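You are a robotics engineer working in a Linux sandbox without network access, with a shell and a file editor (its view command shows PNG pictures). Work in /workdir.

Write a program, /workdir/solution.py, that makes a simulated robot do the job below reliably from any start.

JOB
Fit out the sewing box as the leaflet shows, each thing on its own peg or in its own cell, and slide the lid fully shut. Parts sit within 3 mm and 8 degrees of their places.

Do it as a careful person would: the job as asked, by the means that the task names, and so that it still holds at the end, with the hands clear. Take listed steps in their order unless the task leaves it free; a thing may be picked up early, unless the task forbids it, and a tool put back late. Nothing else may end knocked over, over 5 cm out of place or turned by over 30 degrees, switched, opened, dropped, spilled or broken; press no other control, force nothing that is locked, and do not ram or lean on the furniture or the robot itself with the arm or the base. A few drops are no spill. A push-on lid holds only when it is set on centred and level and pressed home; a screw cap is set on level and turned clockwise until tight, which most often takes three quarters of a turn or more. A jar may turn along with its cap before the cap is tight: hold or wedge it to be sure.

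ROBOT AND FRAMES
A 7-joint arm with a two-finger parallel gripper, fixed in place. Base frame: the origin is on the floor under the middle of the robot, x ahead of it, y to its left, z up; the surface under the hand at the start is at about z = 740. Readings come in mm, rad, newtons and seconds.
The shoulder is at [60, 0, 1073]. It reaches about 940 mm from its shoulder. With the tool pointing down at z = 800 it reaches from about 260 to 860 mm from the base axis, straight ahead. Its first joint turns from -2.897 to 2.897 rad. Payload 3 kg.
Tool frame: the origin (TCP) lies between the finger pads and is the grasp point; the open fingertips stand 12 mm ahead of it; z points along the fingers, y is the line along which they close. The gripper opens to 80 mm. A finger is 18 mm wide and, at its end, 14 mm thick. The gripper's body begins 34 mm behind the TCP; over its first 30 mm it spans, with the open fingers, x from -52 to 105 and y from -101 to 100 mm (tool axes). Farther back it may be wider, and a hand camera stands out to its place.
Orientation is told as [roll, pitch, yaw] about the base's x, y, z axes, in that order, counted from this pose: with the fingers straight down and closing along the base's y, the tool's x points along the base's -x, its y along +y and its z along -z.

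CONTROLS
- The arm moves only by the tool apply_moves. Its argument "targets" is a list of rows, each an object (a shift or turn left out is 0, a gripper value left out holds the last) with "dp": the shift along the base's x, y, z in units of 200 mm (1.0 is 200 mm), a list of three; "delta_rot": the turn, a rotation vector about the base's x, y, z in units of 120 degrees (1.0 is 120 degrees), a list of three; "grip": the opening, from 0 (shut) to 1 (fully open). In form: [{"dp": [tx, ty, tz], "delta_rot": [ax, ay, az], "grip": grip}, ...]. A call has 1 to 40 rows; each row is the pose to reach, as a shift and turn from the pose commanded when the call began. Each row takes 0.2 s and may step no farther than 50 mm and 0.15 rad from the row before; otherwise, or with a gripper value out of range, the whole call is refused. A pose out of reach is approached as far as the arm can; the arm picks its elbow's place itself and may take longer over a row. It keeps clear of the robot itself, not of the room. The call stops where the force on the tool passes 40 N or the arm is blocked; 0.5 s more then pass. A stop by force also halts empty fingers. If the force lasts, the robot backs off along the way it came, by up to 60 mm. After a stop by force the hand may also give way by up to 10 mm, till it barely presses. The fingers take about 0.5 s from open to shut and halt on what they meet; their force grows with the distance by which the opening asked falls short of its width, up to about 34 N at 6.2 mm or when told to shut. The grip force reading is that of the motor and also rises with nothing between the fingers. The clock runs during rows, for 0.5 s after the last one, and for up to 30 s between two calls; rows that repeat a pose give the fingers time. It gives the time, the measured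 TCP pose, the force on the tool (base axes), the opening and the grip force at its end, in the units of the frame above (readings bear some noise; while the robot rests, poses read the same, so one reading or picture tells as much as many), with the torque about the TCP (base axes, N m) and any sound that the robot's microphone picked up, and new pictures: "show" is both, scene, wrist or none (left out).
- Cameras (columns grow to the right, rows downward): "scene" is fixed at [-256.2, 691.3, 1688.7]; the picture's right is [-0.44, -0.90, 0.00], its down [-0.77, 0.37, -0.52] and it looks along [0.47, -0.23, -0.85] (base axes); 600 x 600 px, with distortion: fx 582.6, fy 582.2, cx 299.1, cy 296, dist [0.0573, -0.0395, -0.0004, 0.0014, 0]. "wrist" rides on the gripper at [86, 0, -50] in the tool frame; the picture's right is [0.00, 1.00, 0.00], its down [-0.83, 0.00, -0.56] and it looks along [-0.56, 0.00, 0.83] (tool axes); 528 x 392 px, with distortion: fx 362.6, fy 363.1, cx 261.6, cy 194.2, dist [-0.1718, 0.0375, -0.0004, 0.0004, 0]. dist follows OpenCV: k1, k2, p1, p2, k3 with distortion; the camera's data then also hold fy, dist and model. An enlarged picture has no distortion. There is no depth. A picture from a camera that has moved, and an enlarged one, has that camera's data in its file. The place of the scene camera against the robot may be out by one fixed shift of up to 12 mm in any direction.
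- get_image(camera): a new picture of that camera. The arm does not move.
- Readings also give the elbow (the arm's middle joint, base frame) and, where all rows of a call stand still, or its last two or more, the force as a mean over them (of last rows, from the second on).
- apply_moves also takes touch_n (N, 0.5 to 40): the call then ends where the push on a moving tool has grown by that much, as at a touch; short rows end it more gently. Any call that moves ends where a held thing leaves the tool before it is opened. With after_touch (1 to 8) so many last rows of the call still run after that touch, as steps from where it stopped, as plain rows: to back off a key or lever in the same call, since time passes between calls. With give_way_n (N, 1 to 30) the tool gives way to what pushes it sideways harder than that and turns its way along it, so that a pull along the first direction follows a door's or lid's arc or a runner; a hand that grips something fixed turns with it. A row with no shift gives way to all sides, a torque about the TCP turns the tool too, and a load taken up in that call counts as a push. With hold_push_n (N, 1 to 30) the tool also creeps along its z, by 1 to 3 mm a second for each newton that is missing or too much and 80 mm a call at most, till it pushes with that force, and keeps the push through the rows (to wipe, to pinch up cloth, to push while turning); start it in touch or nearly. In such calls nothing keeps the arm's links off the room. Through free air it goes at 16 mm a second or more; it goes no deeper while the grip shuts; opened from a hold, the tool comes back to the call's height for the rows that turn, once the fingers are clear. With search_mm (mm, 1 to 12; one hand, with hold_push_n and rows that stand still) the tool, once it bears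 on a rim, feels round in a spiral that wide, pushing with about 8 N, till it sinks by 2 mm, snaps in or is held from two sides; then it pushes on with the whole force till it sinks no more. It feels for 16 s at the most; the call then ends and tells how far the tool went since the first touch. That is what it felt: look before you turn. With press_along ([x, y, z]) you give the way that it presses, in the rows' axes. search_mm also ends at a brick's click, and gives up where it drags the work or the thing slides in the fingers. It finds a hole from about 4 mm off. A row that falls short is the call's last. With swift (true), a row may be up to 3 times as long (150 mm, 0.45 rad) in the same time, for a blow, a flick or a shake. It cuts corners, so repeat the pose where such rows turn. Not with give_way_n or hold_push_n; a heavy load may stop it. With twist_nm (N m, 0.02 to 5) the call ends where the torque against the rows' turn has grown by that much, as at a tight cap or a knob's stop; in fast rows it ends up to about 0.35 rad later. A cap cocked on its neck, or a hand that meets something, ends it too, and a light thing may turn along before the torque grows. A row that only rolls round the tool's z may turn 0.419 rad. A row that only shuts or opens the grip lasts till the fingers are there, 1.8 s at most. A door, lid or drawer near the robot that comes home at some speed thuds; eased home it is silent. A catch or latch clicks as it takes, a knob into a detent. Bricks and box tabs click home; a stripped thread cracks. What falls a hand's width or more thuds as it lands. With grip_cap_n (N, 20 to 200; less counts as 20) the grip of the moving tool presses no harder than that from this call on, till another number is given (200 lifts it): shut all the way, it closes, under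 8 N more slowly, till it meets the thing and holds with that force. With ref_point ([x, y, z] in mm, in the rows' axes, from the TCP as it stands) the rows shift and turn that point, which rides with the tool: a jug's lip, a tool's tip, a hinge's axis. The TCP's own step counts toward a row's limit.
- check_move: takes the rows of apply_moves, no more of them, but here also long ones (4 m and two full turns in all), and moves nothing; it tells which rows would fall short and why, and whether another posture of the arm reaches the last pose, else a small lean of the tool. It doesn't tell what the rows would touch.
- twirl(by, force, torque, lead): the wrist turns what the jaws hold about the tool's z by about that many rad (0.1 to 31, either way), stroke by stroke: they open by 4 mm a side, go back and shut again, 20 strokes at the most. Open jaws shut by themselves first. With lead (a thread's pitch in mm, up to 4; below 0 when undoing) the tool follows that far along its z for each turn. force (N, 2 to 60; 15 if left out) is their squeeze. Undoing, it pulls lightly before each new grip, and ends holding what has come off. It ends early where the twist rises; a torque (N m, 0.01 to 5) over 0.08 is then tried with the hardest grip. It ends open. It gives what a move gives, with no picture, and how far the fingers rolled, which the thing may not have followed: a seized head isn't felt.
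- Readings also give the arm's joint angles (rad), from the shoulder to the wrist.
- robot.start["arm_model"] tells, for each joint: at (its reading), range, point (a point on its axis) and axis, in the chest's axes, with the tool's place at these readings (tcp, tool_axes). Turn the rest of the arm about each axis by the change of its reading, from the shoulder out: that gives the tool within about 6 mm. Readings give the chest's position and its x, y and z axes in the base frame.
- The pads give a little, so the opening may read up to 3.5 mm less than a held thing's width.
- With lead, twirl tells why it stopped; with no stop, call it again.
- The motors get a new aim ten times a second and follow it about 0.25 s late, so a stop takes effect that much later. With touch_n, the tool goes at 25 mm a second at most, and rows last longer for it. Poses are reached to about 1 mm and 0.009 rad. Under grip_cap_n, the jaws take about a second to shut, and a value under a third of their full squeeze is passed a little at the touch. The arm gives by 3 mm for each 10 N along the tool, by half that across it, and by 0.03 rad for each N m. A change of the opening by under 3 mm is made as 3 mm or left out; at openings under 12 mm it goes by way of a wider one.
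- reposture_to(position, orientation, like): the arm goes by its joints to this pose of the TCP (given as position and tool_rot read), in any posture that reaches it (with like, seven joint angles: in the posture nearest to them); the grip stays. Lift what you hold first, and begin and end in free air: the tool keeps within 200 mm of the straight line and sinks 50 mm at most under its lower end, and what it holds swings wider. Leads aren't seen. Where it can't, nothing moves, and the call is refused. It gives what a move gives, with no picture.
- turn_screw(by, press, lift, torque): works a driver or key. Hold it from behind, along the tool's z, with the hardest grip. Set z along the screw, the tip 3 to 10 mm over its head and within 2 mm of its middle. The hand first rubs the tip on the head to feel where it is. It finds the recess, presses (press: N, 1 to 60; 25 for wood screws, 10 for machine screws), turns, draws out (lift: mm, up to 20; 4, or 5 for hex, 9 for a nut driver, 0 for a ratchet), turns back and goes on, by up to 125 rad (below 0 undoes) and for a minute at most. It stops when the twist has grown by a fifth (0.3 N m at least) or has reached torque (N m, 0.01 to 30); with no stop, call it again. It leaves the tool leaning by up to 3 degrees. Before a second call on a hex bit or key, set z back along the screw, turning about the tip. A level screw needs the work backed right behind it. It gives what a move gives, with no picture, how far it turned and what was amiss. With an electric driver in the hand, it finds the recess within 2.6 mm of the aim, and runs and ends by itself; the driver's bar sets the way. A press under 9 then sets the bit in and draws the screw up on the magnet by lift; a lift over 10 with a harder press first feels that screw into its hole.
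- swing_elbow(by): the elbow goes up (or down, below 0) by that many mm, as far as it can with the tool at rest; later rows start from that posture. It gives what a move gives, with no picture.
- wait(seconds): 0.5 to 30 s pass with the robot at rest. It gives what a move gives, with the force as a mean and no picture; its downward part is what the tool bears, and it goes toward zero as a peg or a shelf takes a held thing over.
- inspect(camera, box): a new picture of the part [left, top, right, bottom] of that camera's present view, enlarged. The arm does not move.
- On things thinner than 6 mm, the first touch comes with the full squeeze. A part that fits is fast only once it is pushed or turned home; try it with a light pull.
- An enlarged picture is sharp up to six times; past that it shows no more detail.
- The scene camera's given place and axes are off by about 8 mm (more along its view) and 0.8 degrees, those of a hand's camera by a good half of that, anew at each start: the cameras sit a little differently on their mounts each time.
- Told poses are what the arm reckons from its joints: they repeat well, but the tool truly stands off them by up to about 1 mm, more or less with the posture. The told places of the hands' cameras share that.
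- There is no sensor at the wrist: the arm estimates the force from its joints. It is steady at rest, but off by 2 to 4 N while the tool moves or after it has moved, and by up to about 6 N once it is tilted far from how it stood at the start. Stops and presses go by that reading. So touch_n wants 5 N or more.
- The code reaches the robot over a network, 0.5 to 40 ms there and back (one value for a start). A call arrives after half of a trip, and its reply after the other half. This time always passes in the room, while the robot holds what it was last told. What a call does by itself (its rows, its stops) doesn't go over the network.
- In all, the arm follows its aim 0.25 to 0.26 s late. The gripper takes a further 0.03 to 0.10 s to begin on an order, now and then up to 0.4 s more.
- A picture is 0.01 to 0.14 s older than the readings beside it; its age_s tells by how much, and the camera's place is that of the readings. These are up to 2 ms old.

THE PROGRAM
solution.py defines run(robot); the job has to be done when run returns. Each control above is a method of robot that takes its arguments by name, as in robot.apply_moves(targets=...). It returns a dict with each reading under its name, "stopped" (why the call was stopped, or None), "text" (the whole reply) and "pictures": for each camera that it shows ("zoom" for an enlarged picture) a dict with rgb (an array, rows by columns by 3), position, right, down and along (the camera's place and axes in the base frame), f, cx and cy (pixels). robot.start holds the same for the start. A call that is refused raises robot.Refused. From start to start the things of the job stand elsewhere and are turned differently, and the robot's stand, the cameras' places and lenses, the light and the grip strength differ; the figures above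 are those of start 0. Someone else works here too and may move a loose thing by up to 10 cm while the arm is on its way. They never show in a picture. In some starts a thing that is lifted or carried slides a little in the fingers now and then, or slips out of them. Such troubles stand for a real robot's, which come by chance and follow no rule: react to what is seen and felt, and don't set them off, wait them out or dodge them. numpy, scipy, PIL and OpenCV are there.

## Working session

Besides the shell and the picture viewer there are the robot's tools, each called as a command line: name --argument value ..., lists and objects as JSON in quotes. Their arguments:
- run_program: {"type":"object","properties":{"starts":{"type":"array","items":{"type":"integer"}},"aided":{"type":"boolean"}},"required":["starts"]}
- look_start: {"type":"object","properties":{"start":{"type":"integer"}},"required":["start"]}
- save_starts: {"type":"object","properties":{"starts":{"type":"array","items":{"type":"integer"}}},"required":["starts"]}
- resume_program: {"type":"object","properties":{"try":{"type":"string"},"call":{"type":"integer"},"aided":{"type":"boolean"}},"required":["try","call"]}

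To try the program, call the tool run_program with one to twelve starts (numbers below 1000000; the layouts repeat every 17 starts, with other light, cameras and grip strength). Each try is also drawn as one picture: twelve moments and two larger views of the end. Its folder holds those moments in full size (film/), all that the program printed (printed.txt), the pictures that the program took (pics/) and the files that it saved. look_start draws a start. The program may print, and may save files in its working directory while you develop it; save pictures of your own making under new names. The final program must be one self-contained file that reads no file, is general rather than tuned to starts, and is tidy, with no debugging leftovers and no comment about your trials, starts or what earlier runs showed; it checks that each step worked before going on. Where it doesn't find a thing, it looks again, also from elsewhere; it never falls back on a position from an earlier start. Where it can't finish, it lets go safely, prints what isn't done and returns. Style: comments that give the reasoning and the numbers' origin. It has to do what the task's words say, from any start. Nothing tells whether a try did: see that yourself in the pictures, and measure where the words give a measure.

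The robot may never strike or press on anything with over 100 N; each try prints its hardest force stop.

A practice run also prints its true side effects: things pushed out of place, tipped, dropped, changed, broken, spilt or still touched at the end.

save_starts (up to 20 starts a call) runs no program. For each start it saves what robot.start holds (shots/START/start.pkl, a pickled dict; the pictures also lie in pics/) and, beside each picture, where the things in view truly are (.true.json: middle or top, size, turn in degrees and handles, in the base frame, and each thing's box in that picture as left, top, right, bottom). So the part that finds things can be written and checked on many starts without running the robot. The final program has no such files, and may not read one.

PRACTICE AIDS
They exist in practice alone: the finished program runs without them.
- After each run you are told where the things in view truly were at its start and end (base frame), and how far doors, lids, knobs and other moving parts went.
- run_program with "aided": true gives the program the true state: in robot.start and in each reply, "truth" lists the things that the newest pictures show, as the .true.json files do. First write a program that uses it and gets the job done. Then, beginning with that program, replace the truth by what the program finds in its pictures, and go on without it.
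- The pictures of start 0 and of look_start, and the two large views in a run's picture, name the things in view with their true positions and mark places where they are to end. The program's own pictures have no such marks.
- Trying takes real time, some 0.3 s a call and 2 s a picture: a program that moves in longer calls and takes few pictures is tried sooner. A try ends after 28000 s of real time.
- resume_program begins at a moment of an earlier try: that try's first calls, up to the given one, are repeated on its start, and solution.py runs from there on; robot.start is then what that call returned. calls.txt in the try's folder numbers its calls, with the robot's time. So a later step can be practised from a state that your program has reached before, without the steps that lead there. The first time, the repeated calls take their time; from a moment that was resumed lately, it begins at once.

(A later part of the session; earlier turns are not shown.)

```bash
cd /workdir && sed -n 1,330p src/g_job.py
```

```text
# --------------------------------------------------------------------- job

ASTRAY = 6.0        # a part that is farther than this from its place isn't on its seat


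class Place:
    """A seat on the last of some bases: the box, the block in the box, or the holder.

    Where the fingers don't fit beside a part, it is let go up to drop mm above
    its seat; guided tells that a peg or groove then leads it down.
    """

    def __init__(self, bases, seat, drop=0, guided=True):
        self.bases, self.seat, self.drop, self.guided = bases, seat, drop, guided

    @property
    def pose(self):
        return self.bases[-1].pose @ self.seat


class Fitting(Part):
    """A part that has a place of its own."""

    def __init__(self, kind, *place):
        super().__init__(kind)
        self.place = Place(*place)

    @property
    def home(self):
        return self.place.pose

    def errors(self):
        """How far it is from its place: mm and degrees, infinite if that isn't known."""
        if self.pose is None or self.place.bases[-1].pose is None:
            return np.inf, np.inf
        home = self.home
        pose = self.kind.nearest(self.pose, home)
        degrees = angle(pose[:3, 2], home[:3, 2]) if self.kind.is_round else np.degrees(norm(rotvec(home, pose)))
        return norm(self.middle - carry(home, self.shape.middle)), degrees

    def is_home(self):
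        """Within the task's 3 mm and 8 degrees, less a little for the measuring."""
        mm, degrees = self.errors()
        return mm < 2.5 and degrees < 7

    def settle(self):
        """Once home it rests level on its seat: keep only the measured shift and heading."""
        off = inv(self.home) @ self.kind.nearest(self.pose, self.home)
        self.pose = self.home @ shift(*off[:2, 3]) @ turn(Z, heading(off[:3, 0]))


def leaflet_steps(box):
    """The parts in the leaflet's order, each with its place as the leaflet shows it.
    A divider's x points away from the tall wall at one of its ends."""
    block = Fitting(BLOCK, [box], shift(0, CELL_Y, FLOOR), 22, False)
    return [
        Fitting(LONG, [box], shift(0, LONG_Y, FLOOR)),
        *(Fitting(SHORT, [box], shift(x, CELL_Y, FLOOR) @ turn(Z, 90)) for x in (-SHORT_X, SHORT_X)),
        *(Fitting(reel, [box], shift(x, PEG_Y, FLOOR), 23.5) for reel, x in zip(REELS, PEG_XS)),
        Fitting(THIMBLE, [box], shift(POST_X, PEG_Y, POST_SEAT), 10),
        block,
        *(Fitting(BOBBIN, [box, block], shift(*pin, BLOCK_TOP), 9.5) for pin in PINS),
        Fitting(TAPE, [box], shift(CELL_X, CELL_Y, FLOOR), 22, False),
        Fitting(CUSHION, [box], shift(-CELL_X, CELL_Y, FLOOR), 30, False),
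    ]


class Job:
    def __init__(self, robot):
        self.box, self.lid, self.rack = Part(BOX), Part(LID), Part(RACK)
        self.steps = leaflet_steps(self.box)
        self.bench = Bench(robot, self.box, self.lid, [self.rack, *self.steps])
        self.arm = self.bench.arm
        self.width = 0.0            # of the held part between the pads
        self.bias = np.eye(4)       # by which the picture misplaces the held part
        self.failed = []            # tool poses that have failed for the present part
        self.parked = set()         # the parts that have been set on a free spot
        # Heights of the lid's nose over the sill, try by try: the grooves' mouth is 6 mm high, the lid 3.
        self.lid_lifts = itertools.cycle((1.7, 0.8, 2.6))

    # ---- planning

    def takes(self, part):
        """The options for taking the part from where it is; the pads need 3 mm of play each."""
        pose, kind = part.pose, part.kind
        if len(kind.alike) >= len(SPINS) and abs(pose[2, 2]) < 0.998:
            # Spin a leaning round thing in thought so that one of the grips closes level.
            pose = pose @ turn(Z, heading(pose[2, :2]))
        # The pads need not stand square to a small lying thing: closing, they swing it round.
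        swings = np.array([0, -15, 15] if part.can_roll and part.shape.radius < 20 else [0])
        poses = [nudge(pose, np.r_[0, 0, 0, 0, 0, np.radians(swing)], part.middle) @ same
                 for swing in swings for same in kind.alike]
        costs, rolls = np.repeat(abs(swings) / 3, len(kind.alike)), (0,) if kind is LID else (0, -8, 8, -16, 16)
        return Options(kind.grips, poses, costs, self.bench.obstacles(part), 6, self.failed, rolls)

    def gives(self, part, place, grips, count):
        """The options for letting the part go at count heights over a seat; the pads open by 2 mm each."""
        drops = np.r_[np.linspace(0, place.drop, count if place.drop else 1), place.drop + np.r_[0.7, 1.5, 3]]
        poses = [shift(z=drop + 0.3) @ place.pose @ same for drop in drops for same in part.kind.alike]
        costs = drops * (0.15 if place.guided else 0.5) + 6 * np.maximum(drops - place.drop, 0)
        return Options(grips, poses, np.repeat(costs, len(part.kind.alike)), self.bench.obstacles(part), 4)

    def parks(self, part, grips, tilt):
        """The options for setting the part down on a free spot of the board, upright (tilt 0)
        or lying (90).  The camera leaves the hand no quarter turn close to the board, so a round
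        part may be let go leaning, by up to half the angle at which it would topple."""
        bench, shape = self.bench, part.shape
        spots = carry(bench.board, grid(np.arange(-330, 331, 15), np.arange(-150, 151, 15), [BOARD_HEIGHT]))
        awkward = abs(span(spots) - 540) / 12
        rests = [(turn(X, -tilt), 0)] + [(turn(X, tilt), 6)] * bool(tilt)
        if part.kind.is_round:
            leans = np.arange(0, heading([shape.middle[2], shape.solids[:, 3].max()]) / 2 + 1, 15)
            rests = [(turn(Y, side * (tilt + lean)), lean / 10) for lean in leans for side in (-1, 1)]
        poses, costs = [], []
        for (rest, cost), spun in itertools.product(rests, SPINS):
            rest = part.kind.grounded(rest)
            rest = spun @ shift(*-carry(rest, shape.middle)[:2]) @ rest
            if not poses or not part.kind.is_round:
                points = spots[:, None] + carry(rest, shape.skin[:14])
                room = distance(bench.things(part), points, 70).min(1)
                inward = (BOARD_HALF - abs(carry(inv(bench.board), points)[..., :2])).min((1, 2))
                scores = np.where((room > 6) & (inward > 5), room + np.minimum(inward, 50) - awkward, -np.inf)
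            poses.append(shift(*spots[scores.argmax()] + 0.3 * Z) @ rest)
            costs.append(cost if np.isfinite(scores.max()) else np.inf)
        return Options(grips, poses, costs, bench.obstacles(part), 8, self.failed)

    def slots(self, part):
        """The places in which a divider may stand on end in the holder's free slots."""
        on_end = shift(z=SLOT_FLOOR + part.shape.solids[:, 3].max()) @ turn(Z, 90) @ turn(Y, 90)
        others = self.bench.known(part, self.rack)
        return [Place([self.rack], shift(x) @ on_end @ shift(z=-DIVIDER_HEIGHT / 2) @ twin)
                for x in SLOT_XS for twin in (np.eye(4), *part.kind.twins)
                if self.rack.pose is not None and distance(others, carry(self.rack.pose, [(x, 0, 20)]), 8) == 8]

    def plan_aside(self, part, takes):
        """A plan to stand the part on a free spot, and the place if it needs one for that.
        Upside down, or lying in a tight spot, it may have to be laid down first.  A flat divider
        offers only its long edges, and held so it can only be stood on end, in the holder."""
        grips = part.kind.grips
        upright, lying = (Plan(takes, self.parks(part, grips, tilt)) for tilt in (0, 90))
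        choices = [(upright.cost, upright, None), (lying.cost + (100 if part in self.parked else 12), lying, None)]
        if np.isinf(upright.cost) and part.kind in (LONG, SHORT):
            for slot in self.slots(part):
                plan = Plan(takes, self.gives(part, slot, grips, 1))
                choices.append((plan.cost, plan, slot))
        return min(choices, key=lambda choice: choice[0])[1:]

    def choose(self, part):
        """A plan for the part's next move, and the place where that ends (None for a free spot)."""
        takes, gives = self.takes(part), self.gives(part, part.place, part.kind.grips, 9)
        direct, ideal = Plan(takes, gives), Plan(gives)
        # Setting it down on the way is a second move, worth it only for a much better plan.
        if direct.cost > ideal.cost + 9:
            aside, place = self.plan_aside(part, takes)
            if aside.cost + ideal.cost < direct.cost:
                return aside, place
        return direct, part.place

    # ---- handling

    def grasp(self, part, plan, views):
        """Grip the part; False if it has moved since the views or isn't held as planned."""
        arm, bench, width = self.arm, self.bench, plan.grip.width
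        relative = inv(part.pose) @ plan.tools[0]
        opening = width + 6 + 2 * np.clip(plan.rooms[0] - 3, 0, 4)
        if bench.travel(shift(z=50) @ plan.tools[0], opening):
            view, cover = bench.snap(), bench.cover(part)
            pose = refine(part.shape, part.pose, [view] + views, spread_of(0.5, 15 / part.shape.radius), cover)
            in_sight = view.sees(carry(pose, part.kind.core), cover).mean() > 0.5
            if in_sight and likeness(part.kind, pose, [view], cover) < 0.2:
                return False
            tool = pose @ relative
            arm.go(shift(z=45) @ tool)
            if arm.feel(tool) or norm(arm.pose[:3, 3] - tool[:3, 3]) < 1.5:
                arm.grip(0)
                # The pads give, so the opening reads up to 3.5 mm under the width.
                if max(1, width - 4.5) < arm.opening < width + 2:
                    planned = inv(plan.grip.pose)
                    bench.held, bench.hold = part, inv(arm.pose) @ tool @ planned
                    bench.hold[1, 3] = planned[1, 3]        # the pads have centred it
                    self.width, self.bias, arm.load = width, np.eye(4), arm.opening
                    return True
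                arm.grip(opening)
            arm.rise(50)
        self.failed.append(plan.tools[0])
        return False

    def let_go(self, opening):
        bench = self.bench
        bench.held.pose, bench.held = self.arm.pose @ bench.hold, None
        self.arm.grip(opening)
        self.arm.rise(50)

    @contextlib.contextmanager
    def carrying(self):
        """A part that slips out on the way is looked for under where the hand then was."""
        try:
            yield
        except Dropped:
            self.let_go(0)

    def transfer(self, part, views, plan, place):
        if self.grasp(part, plan, views):
            with self.carrying():
                self.arm.rise(45)
                if place:
                    self.set_in(part, place, plan.tools[-1])
                else:
                    self.set_down(part, plan)

    def measure_hold(self, view):
        """See how the part sits in the fingers.  One view tells distance poorly, so the part is taken
        to slide only as gravity pulls it, to pivot between the pads, or to rock on a narrow flange.
        The greater changes are tried while there is doubt, and have to fit clearly better."""
        bench, fits = self.bench, []
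        part, axes, pads = bench.held, view.tool[:3, :3], carry(view.tool, (0, 0, TIP - 5))
        along = np.c_[np.cross(axes[:, 1], Z), axes[:, 1], Z]
        changes = [(0.6, 0, 0, 1), (4, 0, 0, 0.8)] + [(2, 0, pivot, 0.7) for pivot in (-8, 8, -16, 16, -24, 24)]
        changes += [(2, rock, 0, 0.7) for rock in (-6, 6, -12, 12) if part.kind.is_round]
        for mm, rock, pivot, handicap in changes:
            if (rock or pivot) and best_of(fits)[0] > SURE:
                break
            start = nudge(part.pose @ self.bias, np.r_[0, 0, 0, axes @ np.radians([rock, pivot, 0])], pads)
            # The lid's knob sits square between the pads, more exactly than the picture could tell.
            askew = 0.02 if part is self.lid else 2.5 if rock else 0.5
            degrees = askew, mm * min(1.7, 120 / part.shape.radius), askew
            spread = spread_of((0.3, 0.3, mm), degrees, along, axes, part.middle - pads)
            pose = refine(part.shape, start, [view], spread)
            fits.append((handicap * likeness(part.kind, pose, [view]), pose @ inv(self.bias)))
        score, pose = best_of(fits)
        if score > 0.15:
            part.pose = pose
            if part.kind is TAPE:       # closing, the pads may have rolled it
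                align_tab(part, [view])
            bench.hold = inv(view.tool) @ part.pose
        return score

    def carry_to(self, tool):
        """Take the held part there and measure it in the fingers; gives the view."""
        self.bench.travel(tool)
        view = self.bench.snap()
        self.measure_hold(view)
        return view

    def aim_at(self, part, place, tool):
        """Hold the part over its place until one picture from there has measured both.
        Gives the plan for letting it go, or None."""
        bench, doubtful = self.bench, list(place.bases)
        for _ in range(4):
            foot = carry(tool @ bench.hold, part.shape.skin)[:, 2].min()
            view = self.carry_to(shift(z=self.box.pose[2, 3] + RIM + 13 - foot) @ tool)
            lost = [base for base in place.bases if not bench.track(base, [view]) and base in doubtful]
            for base in lost:
                doubtful.remove(base)
                bench.relocate(base)
            gives = self.gives(part, place, [Grip(inv(bench.hold), self.width)], 30)
            gives.prefer(tool)
            plan = Plan(gives)
            if np.isinf(plan.cost):
                break
            tool = plan.tools[0]
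            if not lost and norm((tool - view.tool)[:2, 3]) < 10 and norm(rotvec(view.tool, tool)) < 0.3:
                return plan
        return None

    def lower_divider(self, part, goal):
        """A divider has 0.5 mm of play at each end.  So it is dipped in at the tall wall
        first, laid against that wall, and only then levelled and led down into its ribs."""
        arm, home = self.arm, part.home
        end, dip = part.shape.solids[:, 0].min(), 2 * (part.kind is LONG)
        way = []
        for x, z, degrees in ((2, 60, dip), (2, 40, dip), (-1, 40, dip), (-1, 37, dip / 3), (-0.5, 30, 0)):
            change = shift(end + x, 0, z) @ turn(Y, -degrees) @ shift(-end)
            way += route(way[-1] if way else arm.aim, home @ change @ inv(home) @ goal, 2.5 if z < 60 else 10)
        # The bevels need some push to guide it; it is down when it meets the floor.
        if arm.follow(way, touch_n=12):
            arm.feel(shift(z=-2) @ goal, touch=12)
        return arm.pose[2, 3] < goal[2, 3] + 8

    def set_in(self, part, place, tool):
        """Aim the held part by a picture and lower it by feel.  If it strikes something twice,
        it is tried a little to each side; a divider has no room for that."""
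        arm, in_grooves = self.arm, part.kind in (LONG, SHORT) and place is part.place
        for aside in [(0, 0)] * 2 + [(0, 1.2), (0, -1.2), (1.2, 0), (-1.2, 0)] * (not in_grooves):
            plan = self.aim_at(part, place, tool)
            if plan is None:
                break
            tool = plan.tools[0]
            goal = shift(*aside) @ tool
            arm.go(raised(goal, arm.aim[2, 3]))
            if (self.lower_divider(part, goal) if in_grooves
                    else arm.feel(goal, 25) or arm.pose[2, 3] < goal[2, 3] + 1.5):
                self.let_go(self.width + 4 + 2 * np.clip(plan.rooms[0] - 3, 0, 3))
                part.pose = place.pose
                return
        self.set_down(part)

    def set_down(self, part, plan=None):
        """Set the held part on a free spot, to be taken again from there."""
        arm, bench = self.arm, self.bench
        for _ in range(3):
            for tilt in (0, 90):
                if plan is None or np.isinf(plan.cost):
                    plan = Plan(self.parks(part, [Grip(inv(bench.hold), self.width)], tilt))
            if np.isinf(plan.cost):
                break
            planned = plan.tools[-1]
            goal = planned @ inv(plan.grip.pose)
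            self.carry_to(shift(z=25 + part.shape.radius / 3) @ planned)
            tool = part.kind.nearest(goal, planned @ bench.hold) @ inv(bench.hold)
            if not arm.stalled:
                arm.feel(raised(tool, arm.aim[2, 3]), 0)
                # 12 N level a divider that has pivoted between the pads.
                arm.feel(shift(z=-0.8) @ tool, touch=12)
            if not arm.stalled:
                self.let_go(self.width + 12)
                self.parked.add(part)
                return
            self.failed.append(planned)
            plan = None
        raise Stuck(f"there is no way to set the {part.kind.name} down")

    def drag(self, part, way):
        """Move a part along under the shut fingertips, which press 2.5 mm (about 8 N) into it.
        On a lying part they may lean and bear on one edge, along which it rolls as far
        as along the board.  False if the hand has no room."""
        arm, bench, shape = self.arm, self.bench, part.shape
        enter, leave = shape.spans(shape.middle[None], part.pose[2:3, :3], 0)
        top, base = (leave[leave > enter].max() - 2.5) * Z, shift(*part.middle) @ turn(Z, heading(way))
        leans, closings = (range(-30, 31, 15), (90, 270)) if part.can_roll else ([0], range(0, 360, 15))
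```

```bash
cd /workdir && sed -n 331,600p src/g_job.py
```

```text
        tips = [Grip(base @ turn(Y, lean) @ pinch(top, closing, tilt, 0, 0).pose @ shift(9 * np.sign(tilt)), 0)
                for lean, tilt, closing in itertools.product(leans, leans, closings)]
        plan = Plan(*(Options(tips, [pose], 0, bench.obstacles(part), 0) for pose in (np.eye(4), shift(*way))))
        if np.isinf(plan.cost):
            return False
        edge = plan.tools[0][:3, 1]
        roll = edge * np.sign(edge @ way) * norm(way) / 2 * part.can_roll
        start, end = shift(*-roll) @ plan.tools[0], shift(*roll) @ plan.tools[1]
        if bench.travel(shift(z=35) @ start, 0) and arm.feel(shift(z=4) @ start):
            arm.follow(route(arm.aim, start, 1) + route(start, end, 2) + [end] * 2)
            part.pose = shift(*way) @ part.pose
        arm.rise(50)
        return True

    def roll_apart(self, part, wanted):
        """Roll a lying part 15 mm toward where the wanted one could be taken; tells whether it did."""
        bench, pose, middle = self.bench, part.pose, part.middle
        for way in np.outer((15, -15, 30, -30, 45, -45), unit(np.cross(pose[:3, 2], Z))):
            part.pose = shift(*way) @ pose
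            # It has to end clear of other things, and on the same side of the board's edge.
            level = np.ptp(distance(bench.ground, np.array([middle + way / 2, middle + 1.5 * way]), 30)) < 1
            free = level and distance(bench.things(part), carry(part.pose, part.shape.skin), 3).min() > 2
            helps = free and np.isfinite(self.choose(wanted)[0].cost)
            part.pose = pose
            if helps and self.drag(part, 15 * unit(way)):
                return True
        return False

    def make_room(self, part):
        """Free a part that the hand can't get at, by moving it or a loose neighbour; False if none can be."""
        def gap(other):
            return distance([part], carry(other.pose, other.shape.skin), 100).min()

        bench = self.bench
        loose = [other for other in bench.known(part) if other in self.steps and not other.is_home()]
        if part.can_roll and self.roll_apart(part, part):
            return True
        for other in sorted(loose, key=gap):
            if gap(other) < 60 and (views := bench.locate(other)):
                plan, place = self.plan_aside(other, self.takes(other))
                if np.isfinite(plan.cost):
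                    self.transfer(other, views, plan, place)
                elif not (other.can_roll and self.roll_apart(other, part)):
                    continue
                bench.locate(other)
                return True
        return False

    def is_seated(self, part, views):
        """Whether the views show the part down on its seat; if so, its pose is measured.  It is half
        hidden there, so a fit that keeps it on the seat counts unless a free one is clearly better."""
        bench, cover, before = self.bench, self.bench.cover(part), part.pose
        mm, starts = (0.6, [(0, 0)]) if part.place.guided else (2.5, [(0, 0), (5, 0), (-5, 0), (0, 5), (0, -5)])
        spread = spread_of((mm, mm, 0.4), (0.3, 0.3, mm))
        poses = [refine(part.shape, part.home @ shift(*start), views, spread, cover) for start in starts]
        score, part.pose = best_of((likeness(part.kind, pose, views, cover), pose) for pose in poses)
        # An empty seat gives a likeness under 0.1.
        if score > 0.17:
            rivals = [bench.fit(part, views)] + (bench.find(part, views, part.middle, 25) if score < 0.6 else [])
            if score > 0.8 * best_of(rivals)[0]:
                return True
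            part.pose = best_of(rivals)[1]
            if part.is_home():
                part.settle()
                return True
        part.pose = before
        return False

    def install(self, part):
        """Move the part until a look shows it in its place; False if that doesn't come about."""
        bench, self.failed = self.bench, []
        self.arm.swing_elbow(300)       # left to itself, it drifts to one side
        # A part that nothing guides may bounce aside; the worse it has, the more drags that is worth.
        worth = iter(() if part.place.guided else (1.6, 1.9, 2.5, 2.5))
        for _ in range(14):
            if part.errors()[0] < 12:
                views = bench.look_at_part(part)
                bench.follow_bases(part.place.bases, views)
                if self.is_seated(part, views):
                    way = (part.home - part.pose)[:3, 3] * (1, 1, 0)
                    if norm(way) > next(worth, np.inf) and self.drag(part, way):
                        continue
                    if part.is_home():
                        return True
            views = bench.locate(part)
            if not views:
                return False
            if part.is_home():
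                part.settle()
                return True
            # Where the tape's tab doesn't show, it will on a free spot.
            hidden = part.kind is TAPE and not bench.find_tab(part, views) and part not in self.parked
            plan, place = self.plan_aside(part, self.takes(part)) if hidden else self.choose(part)
            if np.isfinite(plan.cost):
                self.transfer(part, views, plan, place)
            elif part.errors()[0] < ASTRAY or not self.make_room(part):
                return False
        return False

    def recheck(self):
        """Before the lid goes on: see that no part was put out of place by a later one."""
        bench = self.bench
        views = bench.look_at(carry(self.box.pose, [(0, 0, FLOOR)]), 220, bench.cover(), 3)
        bench.follow_bases([self.box], views)
        for part in self.steps:
            good = part.is_home() and self.is_seated(part, views) and part.is_home()
            if not good and part.place.bases[-1].pose is not None:
                self.install(part)

    # ---- the lid

    def lid_pose(self, depth, lift=0.5):
        """The lid with its nose so far into the grooves, and so high over the sill."""
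        return self.box.pose @ shift(MOUTH_X + LID_HALF - depth, 0, SILL + lift)

    def lid_depth(self):
        """How far the lid is in its grooves; 0 if it is elsewhere."""
        start = self.lid_pose(0)
        x, y, z = carry(inv(start) @ self.lid.pose, (KNOB_X, 0, 0))
        return KNOB_X - x if np.hypot(y, z) < 4 and norm(rotvec(start, self.lid.pose)) < 0.1 else 0

    def lid_at(self, depth):
        return Options(LID.grips, [self.lid_pose(depth)], 0, self.bench.obstacles(self.lid), 6)

    def tare_lid(self):
        """The lid's nose is out of the picture, 16 cm from the knob, where the fit's least
        bias would be millimetres.  So learn that bias while the held lid still lies flat."""
        bench, pose = self.bench, self.arm.pose @ self.bench.hold
        flat = shift(*pose[:2, 3], self.box.pose[2, 3]) @ turn(Z, heading(pose[:3, 0]))
        if abs(pose[2, 3] - flat[2, 3]) < 2.5 and norm(rotvec(pose, flat)) < 0.03:
            pose = flat
        view = bench.snap()
        self.measure_hold(view)
        self.bias = inv(pose) @ self.lid.pose
        bench.hold = inv(view.tool) @ pose

    def draw_lid_out(self):
        """If the held lid's nose is in the grooves, pull it out lengthwise: lifting would lift the box."""
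        arm, pose = self.arm, self.arm.pose @ self.bench.hold
        x, y, z = carry(inv(self.lid_pose(0)) @ pose, (-LID_HALF, 0, 0))
        if x < 8 - LID_HALF and abs(y) < 12 and -25 < z < 7 and angle(pose[:3, 0], self.box.pose[:3, 0]) < 25:
            arm.follow(route(arm.aim, shift(*(12 - LID_HALF - x) * pose[:3, 0]) @ arm.aim, 4), touch_n=20)

    def enter_lid(self, watch):
        """Lead the held lid half way into its grooves; False if it doesn't go in.  If its nose misses,
        the light box is shoved along without a force that could be felt, so the fixed camera watches."""
        arm, bench, lift = self.arm, self.bench, next(self.lid_lifts)
        self.carry_to(self.lid_pose(-20, 25) @ inv(bench.hold))
        earlier, watch = watch, bench.clear_watch()
        if arm.stalled or norm(bench.box_shift(earlier, watch)) > 3:
            return False
        tool = self.lid_pose(-10, lift) @ inv(bench.hold)
        arm.go(raised(tool, arm.aim[2, 3]))
        arm.feel(tool)
        # The hand's own small error of angle tells at the nose too: make up for it.
        nose = carry(bench.hold, (-LID_HALF, 0, 0))
        amends = shift(*carry(tool, nose) - carry(arm.pose, nose))
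        # The mouth narrows from 6 mm to 4, so the nose is laid on the sill once it is in.
        for stage in ([(-8, lift), (4, lift), (8, lift - 1.8)], [(20, lift - 1.8)], [(40, lift - 1.5)]):
            tools = [arm.aim] + [amends @ self.lid_pose(*step) @ inv(bench.hold) for step in stage]
            arm.follow([pose for a, b in itertools.pairwise(tools) for pose in route(a, b, 2)], touch_n=15)
            self.lid.pose = arm.pose @ bench.hold
            shove = bench.box_shift(watch, bench.watch_box())
            if self.lid_depth() - norm(shove) < min(stage[-1][0] - 5, 25):
                bench.move(self.box, shift(*shove) @ self.box.pose)
                return False
        arm.follow(route(arm.aim, self.lid_pose(130) @ inv(bench.hold), 5), touch_n=20)
        return True

    def push_lid(self):
        """Push the lid home with one finger behind the knob, so that only its own weight
        rubs in the grooves.  3 mm more than the way needs move the box, not the lid.
        Tells whether the finger got behind the knob."""
        arm, play = self.arm, 4
        plan = Plan(self.takes(self.lid), self.lid_at(GROOVE_LENGTH + play + 3))
        if np.isinf(plan.cost):
            raise Stuck("the lid's knob is out of reach")
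        start, end = plan.tools
        self.bench.travel(shift(z=25) @ start, plan.grip.width + 2 * play)
        if behind := arm.feel(start):
            arm.feel(end, 20, 20)
            arm.go(shift(*play * self.box.pose[:3, 0]) @ arm.aim, 2)
            self.lid.pose = self.lid_pose(GROOVE_LENGTH)
        arm.rise(50)
        return behind

    def fetch_lid(self, views):
        """Bring the lid into its grooves.  If it leans on something, or doesn't go in, lay it flat for a new try."""
        bench, lid, watch = self.bench, self.lid, None
        if lid.middle[2] < self.box.pose[2, 3] + 18:
            bench.relocate(self.box)
            watch = bench.clear_watch()
        ends = self.takes(lid), self.lid_at(-20), self.lid_at(130)
        plan = Plan(*ends)
        if watch is None or np.isinf(plan.cost):
            parks, watch = self.parks(lid, LID.grips, 0), None
            plan = Plan(*ends, parks) if np.isfinite(plan.cost) else Plan(ends[0], parks)
        if np.isinf(plan.cost):
            raise Stuck("the lid can't be brought to its grooves")
        if self.grasp(lid, plan, views):
            with self.carrying():
                if watch:
                    self.tare_lid()
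                    self.arm.rise(45)
                    if self.enter_lid(watch):
                        self.let_go(self.width + 12)
                        return
                self.draw_lid_out()
                self.arm.rise(45)
                self.set_down(lid, None if watch else plan)

    def shut_lid(self):
        """Move the lid until a look shows it shut; False if that doesn't come about."""
        self.failed, pushed_from = [], np.inf
        for _ in range(14):
            views = self.bench.locate(self.lid)
            if not views:
                return False
            if np.isfinite(pushed_from):
                self.bench.follow_bases([self.box], views)
            depth = self.lid_depth()
            if depth > GROOVE_LENGTH - 1.2:
                return True
            # A lid that a push hasn't moved is against a stop, and more would only shove the box.
            # The depth can read 2 mm short; past the end wall's face, 4 mm before it, only the end is left.
            if abs(depth - pushed_from) < 1.5:
                return depth > GROOVE_LENGTH - 3.5
            if depth == 0:
                self.fetch_lid(views)
            elif self.push_lid():
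                pushed_from = depth
        return False

    # ---- the whole

    def work(self):
        """Do all steps; tells whether the lid is shut.  It stays off while a part is seen to be astray."""
        self.bench.take_stock()
        for part in self.steps:
            if all(base is self.box or base.errors()[0] < ASTRAY for base in part.place.bases):
                self.install(part)
        self.recheck()
        return not any(ASTRAY < part.errors()[0] < np.inf for part in self.steps) and self.shut_lid()

    def retire(self):
        """Put down what is still held, and take the hand clear."""
        arm, bench = self.arm, self.bench
        with self.carrying():
            if bench.held:
                with contextlib.suppress(Stuck):
                    self.set_down(bench.held)
            if bench.held:
                arm.feel(shift(z=TABLE - arm.aim[2, 3]) @ arm.aim)
                self.let_go(OPEN)
        arm.go(raised(arm.aim, TABLE + 220))


def run(robot):
    job, shut = Job(robot), False
    try:
        shut = job.work()
    except (Stuck, robot.Refused) as trouble:
        print("Stopped:", trouble)
    with contextlib.suppress(robot.Refused):
        job.retire()
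    undone = [f"the {part.kind.name} is not seen in its place" for part in job.steps if not part.is_home()]
    undone += ["the lid is not shut"] * (not shut)
    print("Not done: " + "; ".join(undone) if undone else "Done: all parts are in place and the lid is shut.")
```

```bash
cd /workdir && ls dev && cat dev/rp.py dev/sub.py dev/sm.py dev/fin.py dev/trace.py dev/h_drop.py dev/h_a.py dev/h_b.py dev/lib.py; ls runs | tail -30
```

```text
cal.pkl
cal15.pkl
chk.py
e1.py
e2.py
e3.py
e4.py
e5.py
ed1.py
ed2.py
ed3.py
fin.py
h_a.py
h_b.py
h_drag.py
h_drop.py
leaf.pkl
lib.py
lost.py
mv.py
o1.txt
o2.txt
p1.py
p2.py
p3.py
poses0.pkl
poses1.pkl
poses10.pkl
poses11.pkl
poses12.pkl
poses13.pkl
poses14.pkl
poses15.pkl
poses16.pkl
poses2.pkl
poses3.pkl
poses4.pkl
poses5.pkl
poses6.pkl
poses7.pkl
poses8.pkl
poses9.pkl
post.py
prof.out
rp.py
sl.py
sm.py
sub.py
t1.py
t2.py
t3.py
t4.py
t5.py
t6.py
t7.py
t8.py
t9.py
trace.py
u1.py
u2.py
u3.py
u4.py
u5.py
u6.py
u7.py
u8.py
u9.py
v1.py
v2.py
v3.py
v4.py
v5.py
w1.py
w2.py
w3.py
w4.py
x1.py
x10.py
x11.py
x12.py
x13.py
x14.py
x15.py
x16.py
x2.py
x3.pkl
x3.py
x4.py
x5.py
x6.py
x7.py
x8.py
x9.py
y1.py
y2.py
y3.py
y4.py
y5.py
y6.py
y7.py
from lib import *
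import cv2
exec(src('z'))
class Replay:
    def __init__(s,d):
        d=f'/workdir/runs/{d}'; s.S=S=pickle.load(open(d+'/trace.pkl','rb')); s.ev=S['events']
        s.files=[f for f in sorted(glob.glob(d+'/pics/*.png'),key=lambda f:int(f.split('/')[-1].split('_')[0])) if not f.split('/')[-1].startswith('000')]
        class R: start=pickle.load(open('/workdir/shots/0/start.pkl','rb'))
        s.job=Job(R()); s.b=b=s.job.bench; b.camera.error,b.camera.gains,b.camera.table_warmth=S['camera']; b.board=S['board']; b.camera.clarity=S.get('clarity',0.7 if 'start8' in d else 1.0)
        def mk(sol,pose):
            sh=Shape(1); sh.solids=sol; return Thing(sh,pose)
        b.ground,b.leaflet,b.clutter=[[mk(*t) for t in ts] for ts in S['extras']]
    def view(s,n):
        "n counts from 1, as p<n> in the trace"
        c,p,o=s.S['pics'][n-1]; return View(dict(p,rgb=cv2.imread(s.files[n-1])[:,:,::-1].copy()),s.b.camera,o)
    def at(s,e):
        b=s.b
        for p,P in zip(b.parts,e['poses']): p.pose=None if P is None else P.copy()
        b.held=None if e['held'] is None else b.parts[e['held']]; b.hold=e['hold']; b.arm.pose=b.arm.aim=e['tool']
        return None if e['part'] is None else b.parts[e['part']]
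    def event(s,pic,name=None): return [e for e in s.ev if e['pic']==pic and name in (None,e['name'])][0]
def sub(f,a,b):
    f='/workdir/src/'+f if '/' not in f else f
    s=open(f).read(); assert s.count(a)==1,(f,a,s.count(a)); open(f,'w').write(s.replace(a,b))
import sys,re,glob
def short(l):
    l=re.sub(r'stopped in row (\d+): the force on the tool changed.*?lies on the r',r'touch r\1',l); l=re.sub(r'\s+',' ',l); l=l.replace('[ ','[').replace(' ]',']').replace('est-true','e').replace('off home','').replace('final=','')
    return l[:200]
def vec(l,key): return [float(x) for x in re.search(re.escape(key)+r' *\[([^\]]*)\]',l).group(1).split()]
for d in sys.argv[1:]:
  for f in sorted(glob.glob(f'/workdir/runs/{d}/trace.txt')):
    L=open(f).read().split('\n'); print('==',f.split('/')[-2]); i=0; ok=[]
    while i<len(L):
        b=L[i:i+8]; b=[x for x in b]; n=6
        if len(b)>1 and '  tab ' in b[1]: b.pop(1); n+=1
        k=[j for j,x in enumerate(b[:6]) if 'track' in x and 'True' in x]
        for j in k[::-1]: b.pop(j); n+=1
        if len(b)>=6 and 'locate' in b[0] and 'final=True' in b[1] and 'grasp True' in b[2] and ' hold ' in b[3] and 'let go' in b[4] and 'HOME' in b[5]:
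            mv=max(map(abs,vec(b[3],'moved'))); sc=lambda l:max(map(float,re.findall(r'(?:fit|find| s)(0\.\d\d)',l)[-2:])); err=float(re.search(r'err (\S+)',b[5]).group(1))
            et=max(map(abs,vec(b[3],'est-true'))) if 'est-true' in b[3] else 0
            if mv<1.6 and et<2 and err<2.5:
                ok.append(f"{b[0].split('locate ')[1][:3]} {sc(b[0])*100:.0f}/{sc(b[5])*100:.0f} {err}"); i+=n; continue
        if ok: print('   ok:',', '.join(ok)); ok=[]
        l=L[i]; i+=1
        if l and not any(w in l for w in ('grasp True','stock box')) and not ('watch' in l and max(map(abs,vec(l,'watch')))<2): print(short(l))
"""true end errors from the last truth seen in an aided dev run"""
import sys,glob,pickle,numpy as np
for d in sys.argv[1:]:
  for f in sorted(glob.glob(f'/workdir/runs/{d}/trace.txt')):
    L=open(f).read().split('\n'); n=lambda w:sum(w in l for l in L)
    rc=[l for l in L if 'recheck' in l]; ld=[l for l in L if 'lid depth' in l]
    print(f.split('/')[-2], L[-2], 'drops',n('DROPPED'),'graspF',n('grasp False'),'NOT',n(' NOT '),'drag',n('drag True'),'room',n('make_room'),'posture',n('POSTURE'),'inf',n('cost inf'),'NONE',n('NONE'),'lidlocs',n('locate lid'),'| max',max([float(x) for x in rc[-1].split('[')[-1].strip(']').replace("'",'').split(',')]) if rc else None, ld[-1].split('depth')[1][:6] if ld else None)


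# ======================= development trace (not part of the final program)
import time as _time, pickle as _pickle, traceback as _tb, resource as _res
np.set_printoptions(suppress=True, precision=1, linewidth=200)
_S = {"pics": [], "events": [], "job": None, "truth": [], "clock": 0}
_out = open("trace.txt", "w")
def _say(*a):
    print(f"[{_S['clock']:.0f}s p{len(_S['pics'])}]", *a, file=_out, flush=True)
class _Spy:
    def __init__(self, robot): self.r = robot; self.start = robot.start; self.Refused = robot.Refused
    def __getattr__(self, name):
        def call(**k):
            r = getattr(self.r, name)(**k); _S["clock"] = r.get("clock", _S["clock"])
            _S["force"] = r.get("ft_force", _S.get("force"))
            if name == "reposture_to" or (name == "swing_elbow" and k["by"] < 0): _say("   POSTURE", name, _S.get("q"), np.degrees(r["joint angles"]).round(), r["position"], r["stopped"])
            if "joint angles" in r: _S["q"] = np.degrees(r["joint angles"]).round()
            for c, p in r.get("pictures", {}).items():
                _S["pics"].append((c, {a: b for a, b in p.items() if a != "rgb"}, _S["job"].arm.opening if _S["job"] else 80))
            if r.get("truth"): _S["truth"] = r["truth"]
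            if name == "apply_moves" and (r["stopped"] or "out of reach" in r["text"]):
                _say("   STOP", str(r["stopped"])[:110], r["position"], r["ft_force"], r["gripper_width"], [l[:150] for l in r["text"].split("\n") if "reach" in l or "sound" in l])
            elif name == "apply_moves" and "sound" in r["text"]:
                _say("   ", [l[:150] for l in r["text"].split("\n") if "sound" in l])
            if name == "check_move" and _S.get("cm", 0) < 3: _S["cm"] = _S.get("cm", 0) + 1; _say("check", {a: b for a, b in r.items() if a != "pictures"})
            return r
        return call
def _event(name, part=None, **k):
    b = _S["job"].bench
    _S["events"].append(dict(name=name, pic=len(_S["pics"]), part=None if part is None else b.parts.index(part), poses=[None if p.pose is None else p.pose.copy() for p in b.parts],
        held=None if b.held is None else b.parts.index(b.held), hold=None if b.hold is None else b.hold.copy(), tool=b.arm.pose.copy(), truth=_S["truth"], **k))
def _true(part):
    key = {"box": "sewing box", "divider holder": "XX", "bobbin": "cream bobbin", "tape measure": "tape"}.get(part.kind.name, part.kind.name.replace(" reel", " silk"))
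    ts = [t for t in _S["truth"] if key in t["name"]]
    if not ts or part.pose is None: return ""
    t = min(ts, key=lambda t: norm(part.middle - t["centre"]))
    return f"| est-true {part.middle - t['centre']} tilt {t['tilt']} yaw {t['yaw']}"
def _where(part):
    if part.pose is None: return "NONE"
    return f"{carry(inv(_S['job'].box.pose), part.middle)} tilt {angle(part.pose[:3, 2], Z):.0f} yaw {heading(part.pose[:3, 0]):.0f}"
def _tool(T):
    return f"(tilt {angle(T[:3, 2], -Z):.0f} spin {spin(T):.0f} r {norm((T[:3, 3] - SHOULDER)[:2]):.0f})"
def _wrap(cls, name, after):
    if not hasattr(cls, name): return
    f = getattr(cls, name)
    def g(self, *a, **k):
        before = _S["job"].bench.hold if _S["job"] else None
        r = f(self, *a, **k); _S["before"] = before; after(self, r, *a); return r
    setattr(cls, name, g)
def _stock(b, r):
    _S["camera"] = (b.camera.error, b.camera.gains, b.camera.table_warmth); _S["clarity"] = b.camera.clarity; _S["board"] = b.board
    _S["extras"] = [[(t.shape.solids, t.pose) for t in ts] for ts in (b.ground, b.leaflet, b.clutter)]
    _say("stock box", b.box.pose[:3, 3], "offset", b.arm.offset, " ".join(_S.pop("sc", [])), f"clarity {b.camera.clarity:.2f}", "leaflet", len(b.leaflet), "missing", [p.kind.name for p in b.parts if p.pose is None]); _event("stock")
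_wrap(Bench, "take_stock", _stock)
_wrap(Bench, "fit", lambda b, r, part, *a: _S.setdefault("sc", []).append(f"fit{r[0]:.2f}"))
_wrap(Bench, "find", lambda b, r, part, *a: _S.setdefault("sc", []).append("find" + ",".join(f"{x[0]:.2f}" for x in r[:3])))
def _loc(b, r, part, *a):
    e = part.errors() if r and hasattr(part, "errors") else (99, 0)
    _say("locate", part.kind.name, " ".join(_S.pop("sc", [])[-6:]), _where(part) if e[0] > 9 else f"HOME err {e[0]:.1f} mm {e[1]:.1f} deg {carry(inv(part.home), part.middle) - part.shape.middle}", _true(part)); _event("locate", part)
_wrap(Bench, "locate", _loc)
_wrap(Job, "choose", lambda j, r, part: _say(f"  plan final={r[1] is part.place}{"" if r[1] in (None, part.place) else " SLOT"} cost {r[0].cost:.1f} grip {r[0].grip.cost:.1f} w {r[0].grip.width} rooms {np.array(r[0].rooms)}", *map(_tool, r[0].tools)))
_wrap(Job, "grasp", lambda j, r, part, *a: (_say("  grasp", r, "opening", j.arm.opening), _event("pick", part)))
def _hold(j, r, view):
    h0, h1, m = _S["before"], j.bench.hold, j.bench.held.shape.middle
    _say(f"  hold {r:.2f} moved {view.tool[:3, :3] @ (carry(h1, m) - carry(h0, m))} turned {np.degrees(rotvec(h0, h1))} w {j.arm.opening}", _true(j.bench.held)); _event("hold", j.bench.held)
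_wrap(Job, "measure_hold", _hold)
def _track(b, r, part, views):
    last = _S.get("box"); _S["box"] = b.box.pose
    if not r or (last is not None and norm((last - b.box.pose)[:3, 3]) > 0.9): _say("  track", part.kind.name, r, f"{likeness(part.kind, part.pose, views, b.cover(part)):.2f}", b.box.pose[:3, 3], f"{heading(b.box.pose[:3, 0]):.1f}"); _event("track", part)
_wrap(Bench, "track", _track)
_wrap(Bench, "box_shift", lambda b, r, *a: _say(f"  watch [{norm(r):.1f}] marks", len(b.box_marks(a[0])), len(b.box_marks(a[1])), "force", _S["force"]))
_wrap(Job, "drag", lambda j, r, part, way: _say("  drag", r, part.kind.name, way))
_wrap(Job, "make_room", lambda j, r, part: _say("  make_room", r))
def _seat(j, r, part, views):
    sc = " ".join(_S.pop("sc", [])[-3:]); e = part.errors()
    if len(views) < 3 or not r or not part.is_home(): _say("seat" if len(views) < 3 else "reseat", part.kind.name, sc, f"s{likeness(part.kind, part.pose, views, j.bench.cover(part)):.2f}", "HOME" if r else "NOT", f"err {e[0]:.1f} mm {e[1]:.1f} deg {carry(inv(part.home), part.middle) - part.shape.middle}", _true(part))
    _event("seat", part)
_wrap(Job, "is_seated", _seat)
_wrap(Bench, "find_tab", lambda b, r, part, *a: _say("  tab", r, _where(part), _true(part)))
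_wrap(Job, "lid_depth", lambda j, r: _say(f"  lid depth {r:.1f}", carry(inv(j.lid_pose(0)), j.lid.pose[:3, 3]), np.degrees(rotvec(j.lid_pose(0), j.lid.pose))))
_wrap(Job, "recheck", lambda j, r: (_say("recheck", " ".join(_S.pop("sc", [])), [f"{p.errors()[0]:.1f}" for p in j.steps]), _event("recheck")))
_let = Job.let_go
def _let_go(self, *a):
    part = self.bench.held; P = self.arm.pose @ self.bench.hold
    _say("  let go" if a[0] else "  DROPPED", "off home", carry(inv(part.home), carry(P, part.shape.middle)) - part.shape.middle if hasattr(part, "home") else "", "force", _S["force"], "q", np.degrees(self.arm.joints).round().astype(int)[[2,4,5]]); _event("let", part)
    return _let(self, *a)
Job.let_go = _let_go
_init = Job.__init__
def _new(self, robot):
    _init(self, robot); _S["job"] = self
    if _ONLY is not None: self.steps = [p for i, p in enumerate(self.steps) if i in _ONLY]
Job.__init__ = _new
_run = run
def run(robot):
    try:
        _run(_Spy(robot))
    except Exception:
        _say(_tb.format_exc()); print(_tb.format_exc()[-600:])
    finally:
        u = _res.getrusage(_res.RUSAGE_SELF); _say(f"end cpu {u.ru_utime:.0f}s mem {u.ru_maxrss / 1000:.0f} MB")
        _S.pop("job"); _pickle.dump(_S, open("trace.pkl", "wb"))

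_travel, _dropped = Bench.travel, set()
def _travel_drop(self, goal, opening=None):
    part = self.held
    if part is None or part in _dropped or part.kind not in _DROP:
        return _travel(self, goal, opening)
    if "rng" not in _S: _S["rng"] = np.random.default_rng(int(self.robot.start["pictures"]["scene"]["rgb"].sum()) + _SEED)
    _dropped.add(part); share = _S["rng"].choice(_SHARES); follow = self.arm.follow
    def cut(poses, *a, **k):
        self.arm.follow = follow
        follow(poses[:max(1, int(len(poses) * share))]); _say("  HOOK drop", part.kind.name, share, carry(inv(self.box.pose), (self.arm.pose @ self.hold)[:3, 3]))
        self.arm.grip(self.arm.opening + 5); self.arm.grip(0); raise Dropped
    self.arm.follow = cut
    return _travel(self, goal, opening)
Bench.travel = _travel_drop
Job.shut_lid = lambda self: True
_DROP, _SHARES, _SEED = (LONG, SHORT), (0.1, 0.4, 0.7, 1.0), 0
_DROP, _SHARES, _SEED = (BLOCK, TAPE, CUSHION, THIMBLE, BOBBIN), (0.1, 0.4, 0.7, 1.0), 0
import sys,pickle,glob,json,time
sys.path.insert(0,'/workdir'); sys.path.insert(0,'/workdir/meas')
from mont import mont
import numpy as np
np.set_printoptions(suppress=True,precision=2,linewidth=220)
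def src(upto='z'):
    return ''.join(open(f).read() for f in sorted(glob.glob('/workdir/src/*.py')) if f.split('/')[-1][0]<=upto)
def survey(s):
    d=glob.glob(f'/workdir/runs/01[01]_start{s}')[0]
    L=pickle.load(open(d+'/log.pkl','rb')); D={}; n='start'
    for c,p,*r in L:
        if c=='name': n=p
        else: D.setdefault(n,[]).append(p)
    truth,c,yaw=pickle.load(open(d+'/truth.pkl','rb'))
    return D,truth,c,yaw
def draw(view,items,scale=1,crop=None):
    """items: (shape,pose)"""
    import cv2
    from numpy.linalg import inv
    im=view.rgb[:,:,::-1]; o=np.zeros(2)
    if crop is not None:
        c=view.project(np.array(crop[0],float)); h=int(crop[1]*view.scale(np.array(crop[0],float))); o=np.round(c-h)
        im=cv2.getRectSubPix(np.ascontiguousarray(im),(2*h+1,2*h+1),(float(o[0]+h),float(o[1]+h))); scale=crop[2]/(2*h+1)
    im=cv2.resize(im,None,fx=scale,fy=scale,interpolation=cv2.INTER_CUBIC)
    for shape,pose in items:
        P=shape.outline((inv(pose)@np.r_[view.eye,1])[:3])[0]; P=P@pose[:3,:3].T+pose[:3,3]; P=P[view.sees(P)]
        for u in view.project(P)-o:
            cv2.circle(im,tuple(np.round(((u+.5)*scale-.5)*16).astype(int)),8,(0,255,0),-1,cv2.LINE_AA,4)
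    return im
024_start37
025_start37
026_start48
026_start50
027_start51
027_start52
027_start53
027_start54
027_start55
027_start56
027_start57
027_start58
027_start59
027_start60
027_start61
027_start62
028_start51
028_start53
028_start54
028_start55
028_start58
028_start59
029_start63
029_start64
030_start34
030_start35
030_start36
030_start38
030_start43
030_start44
```

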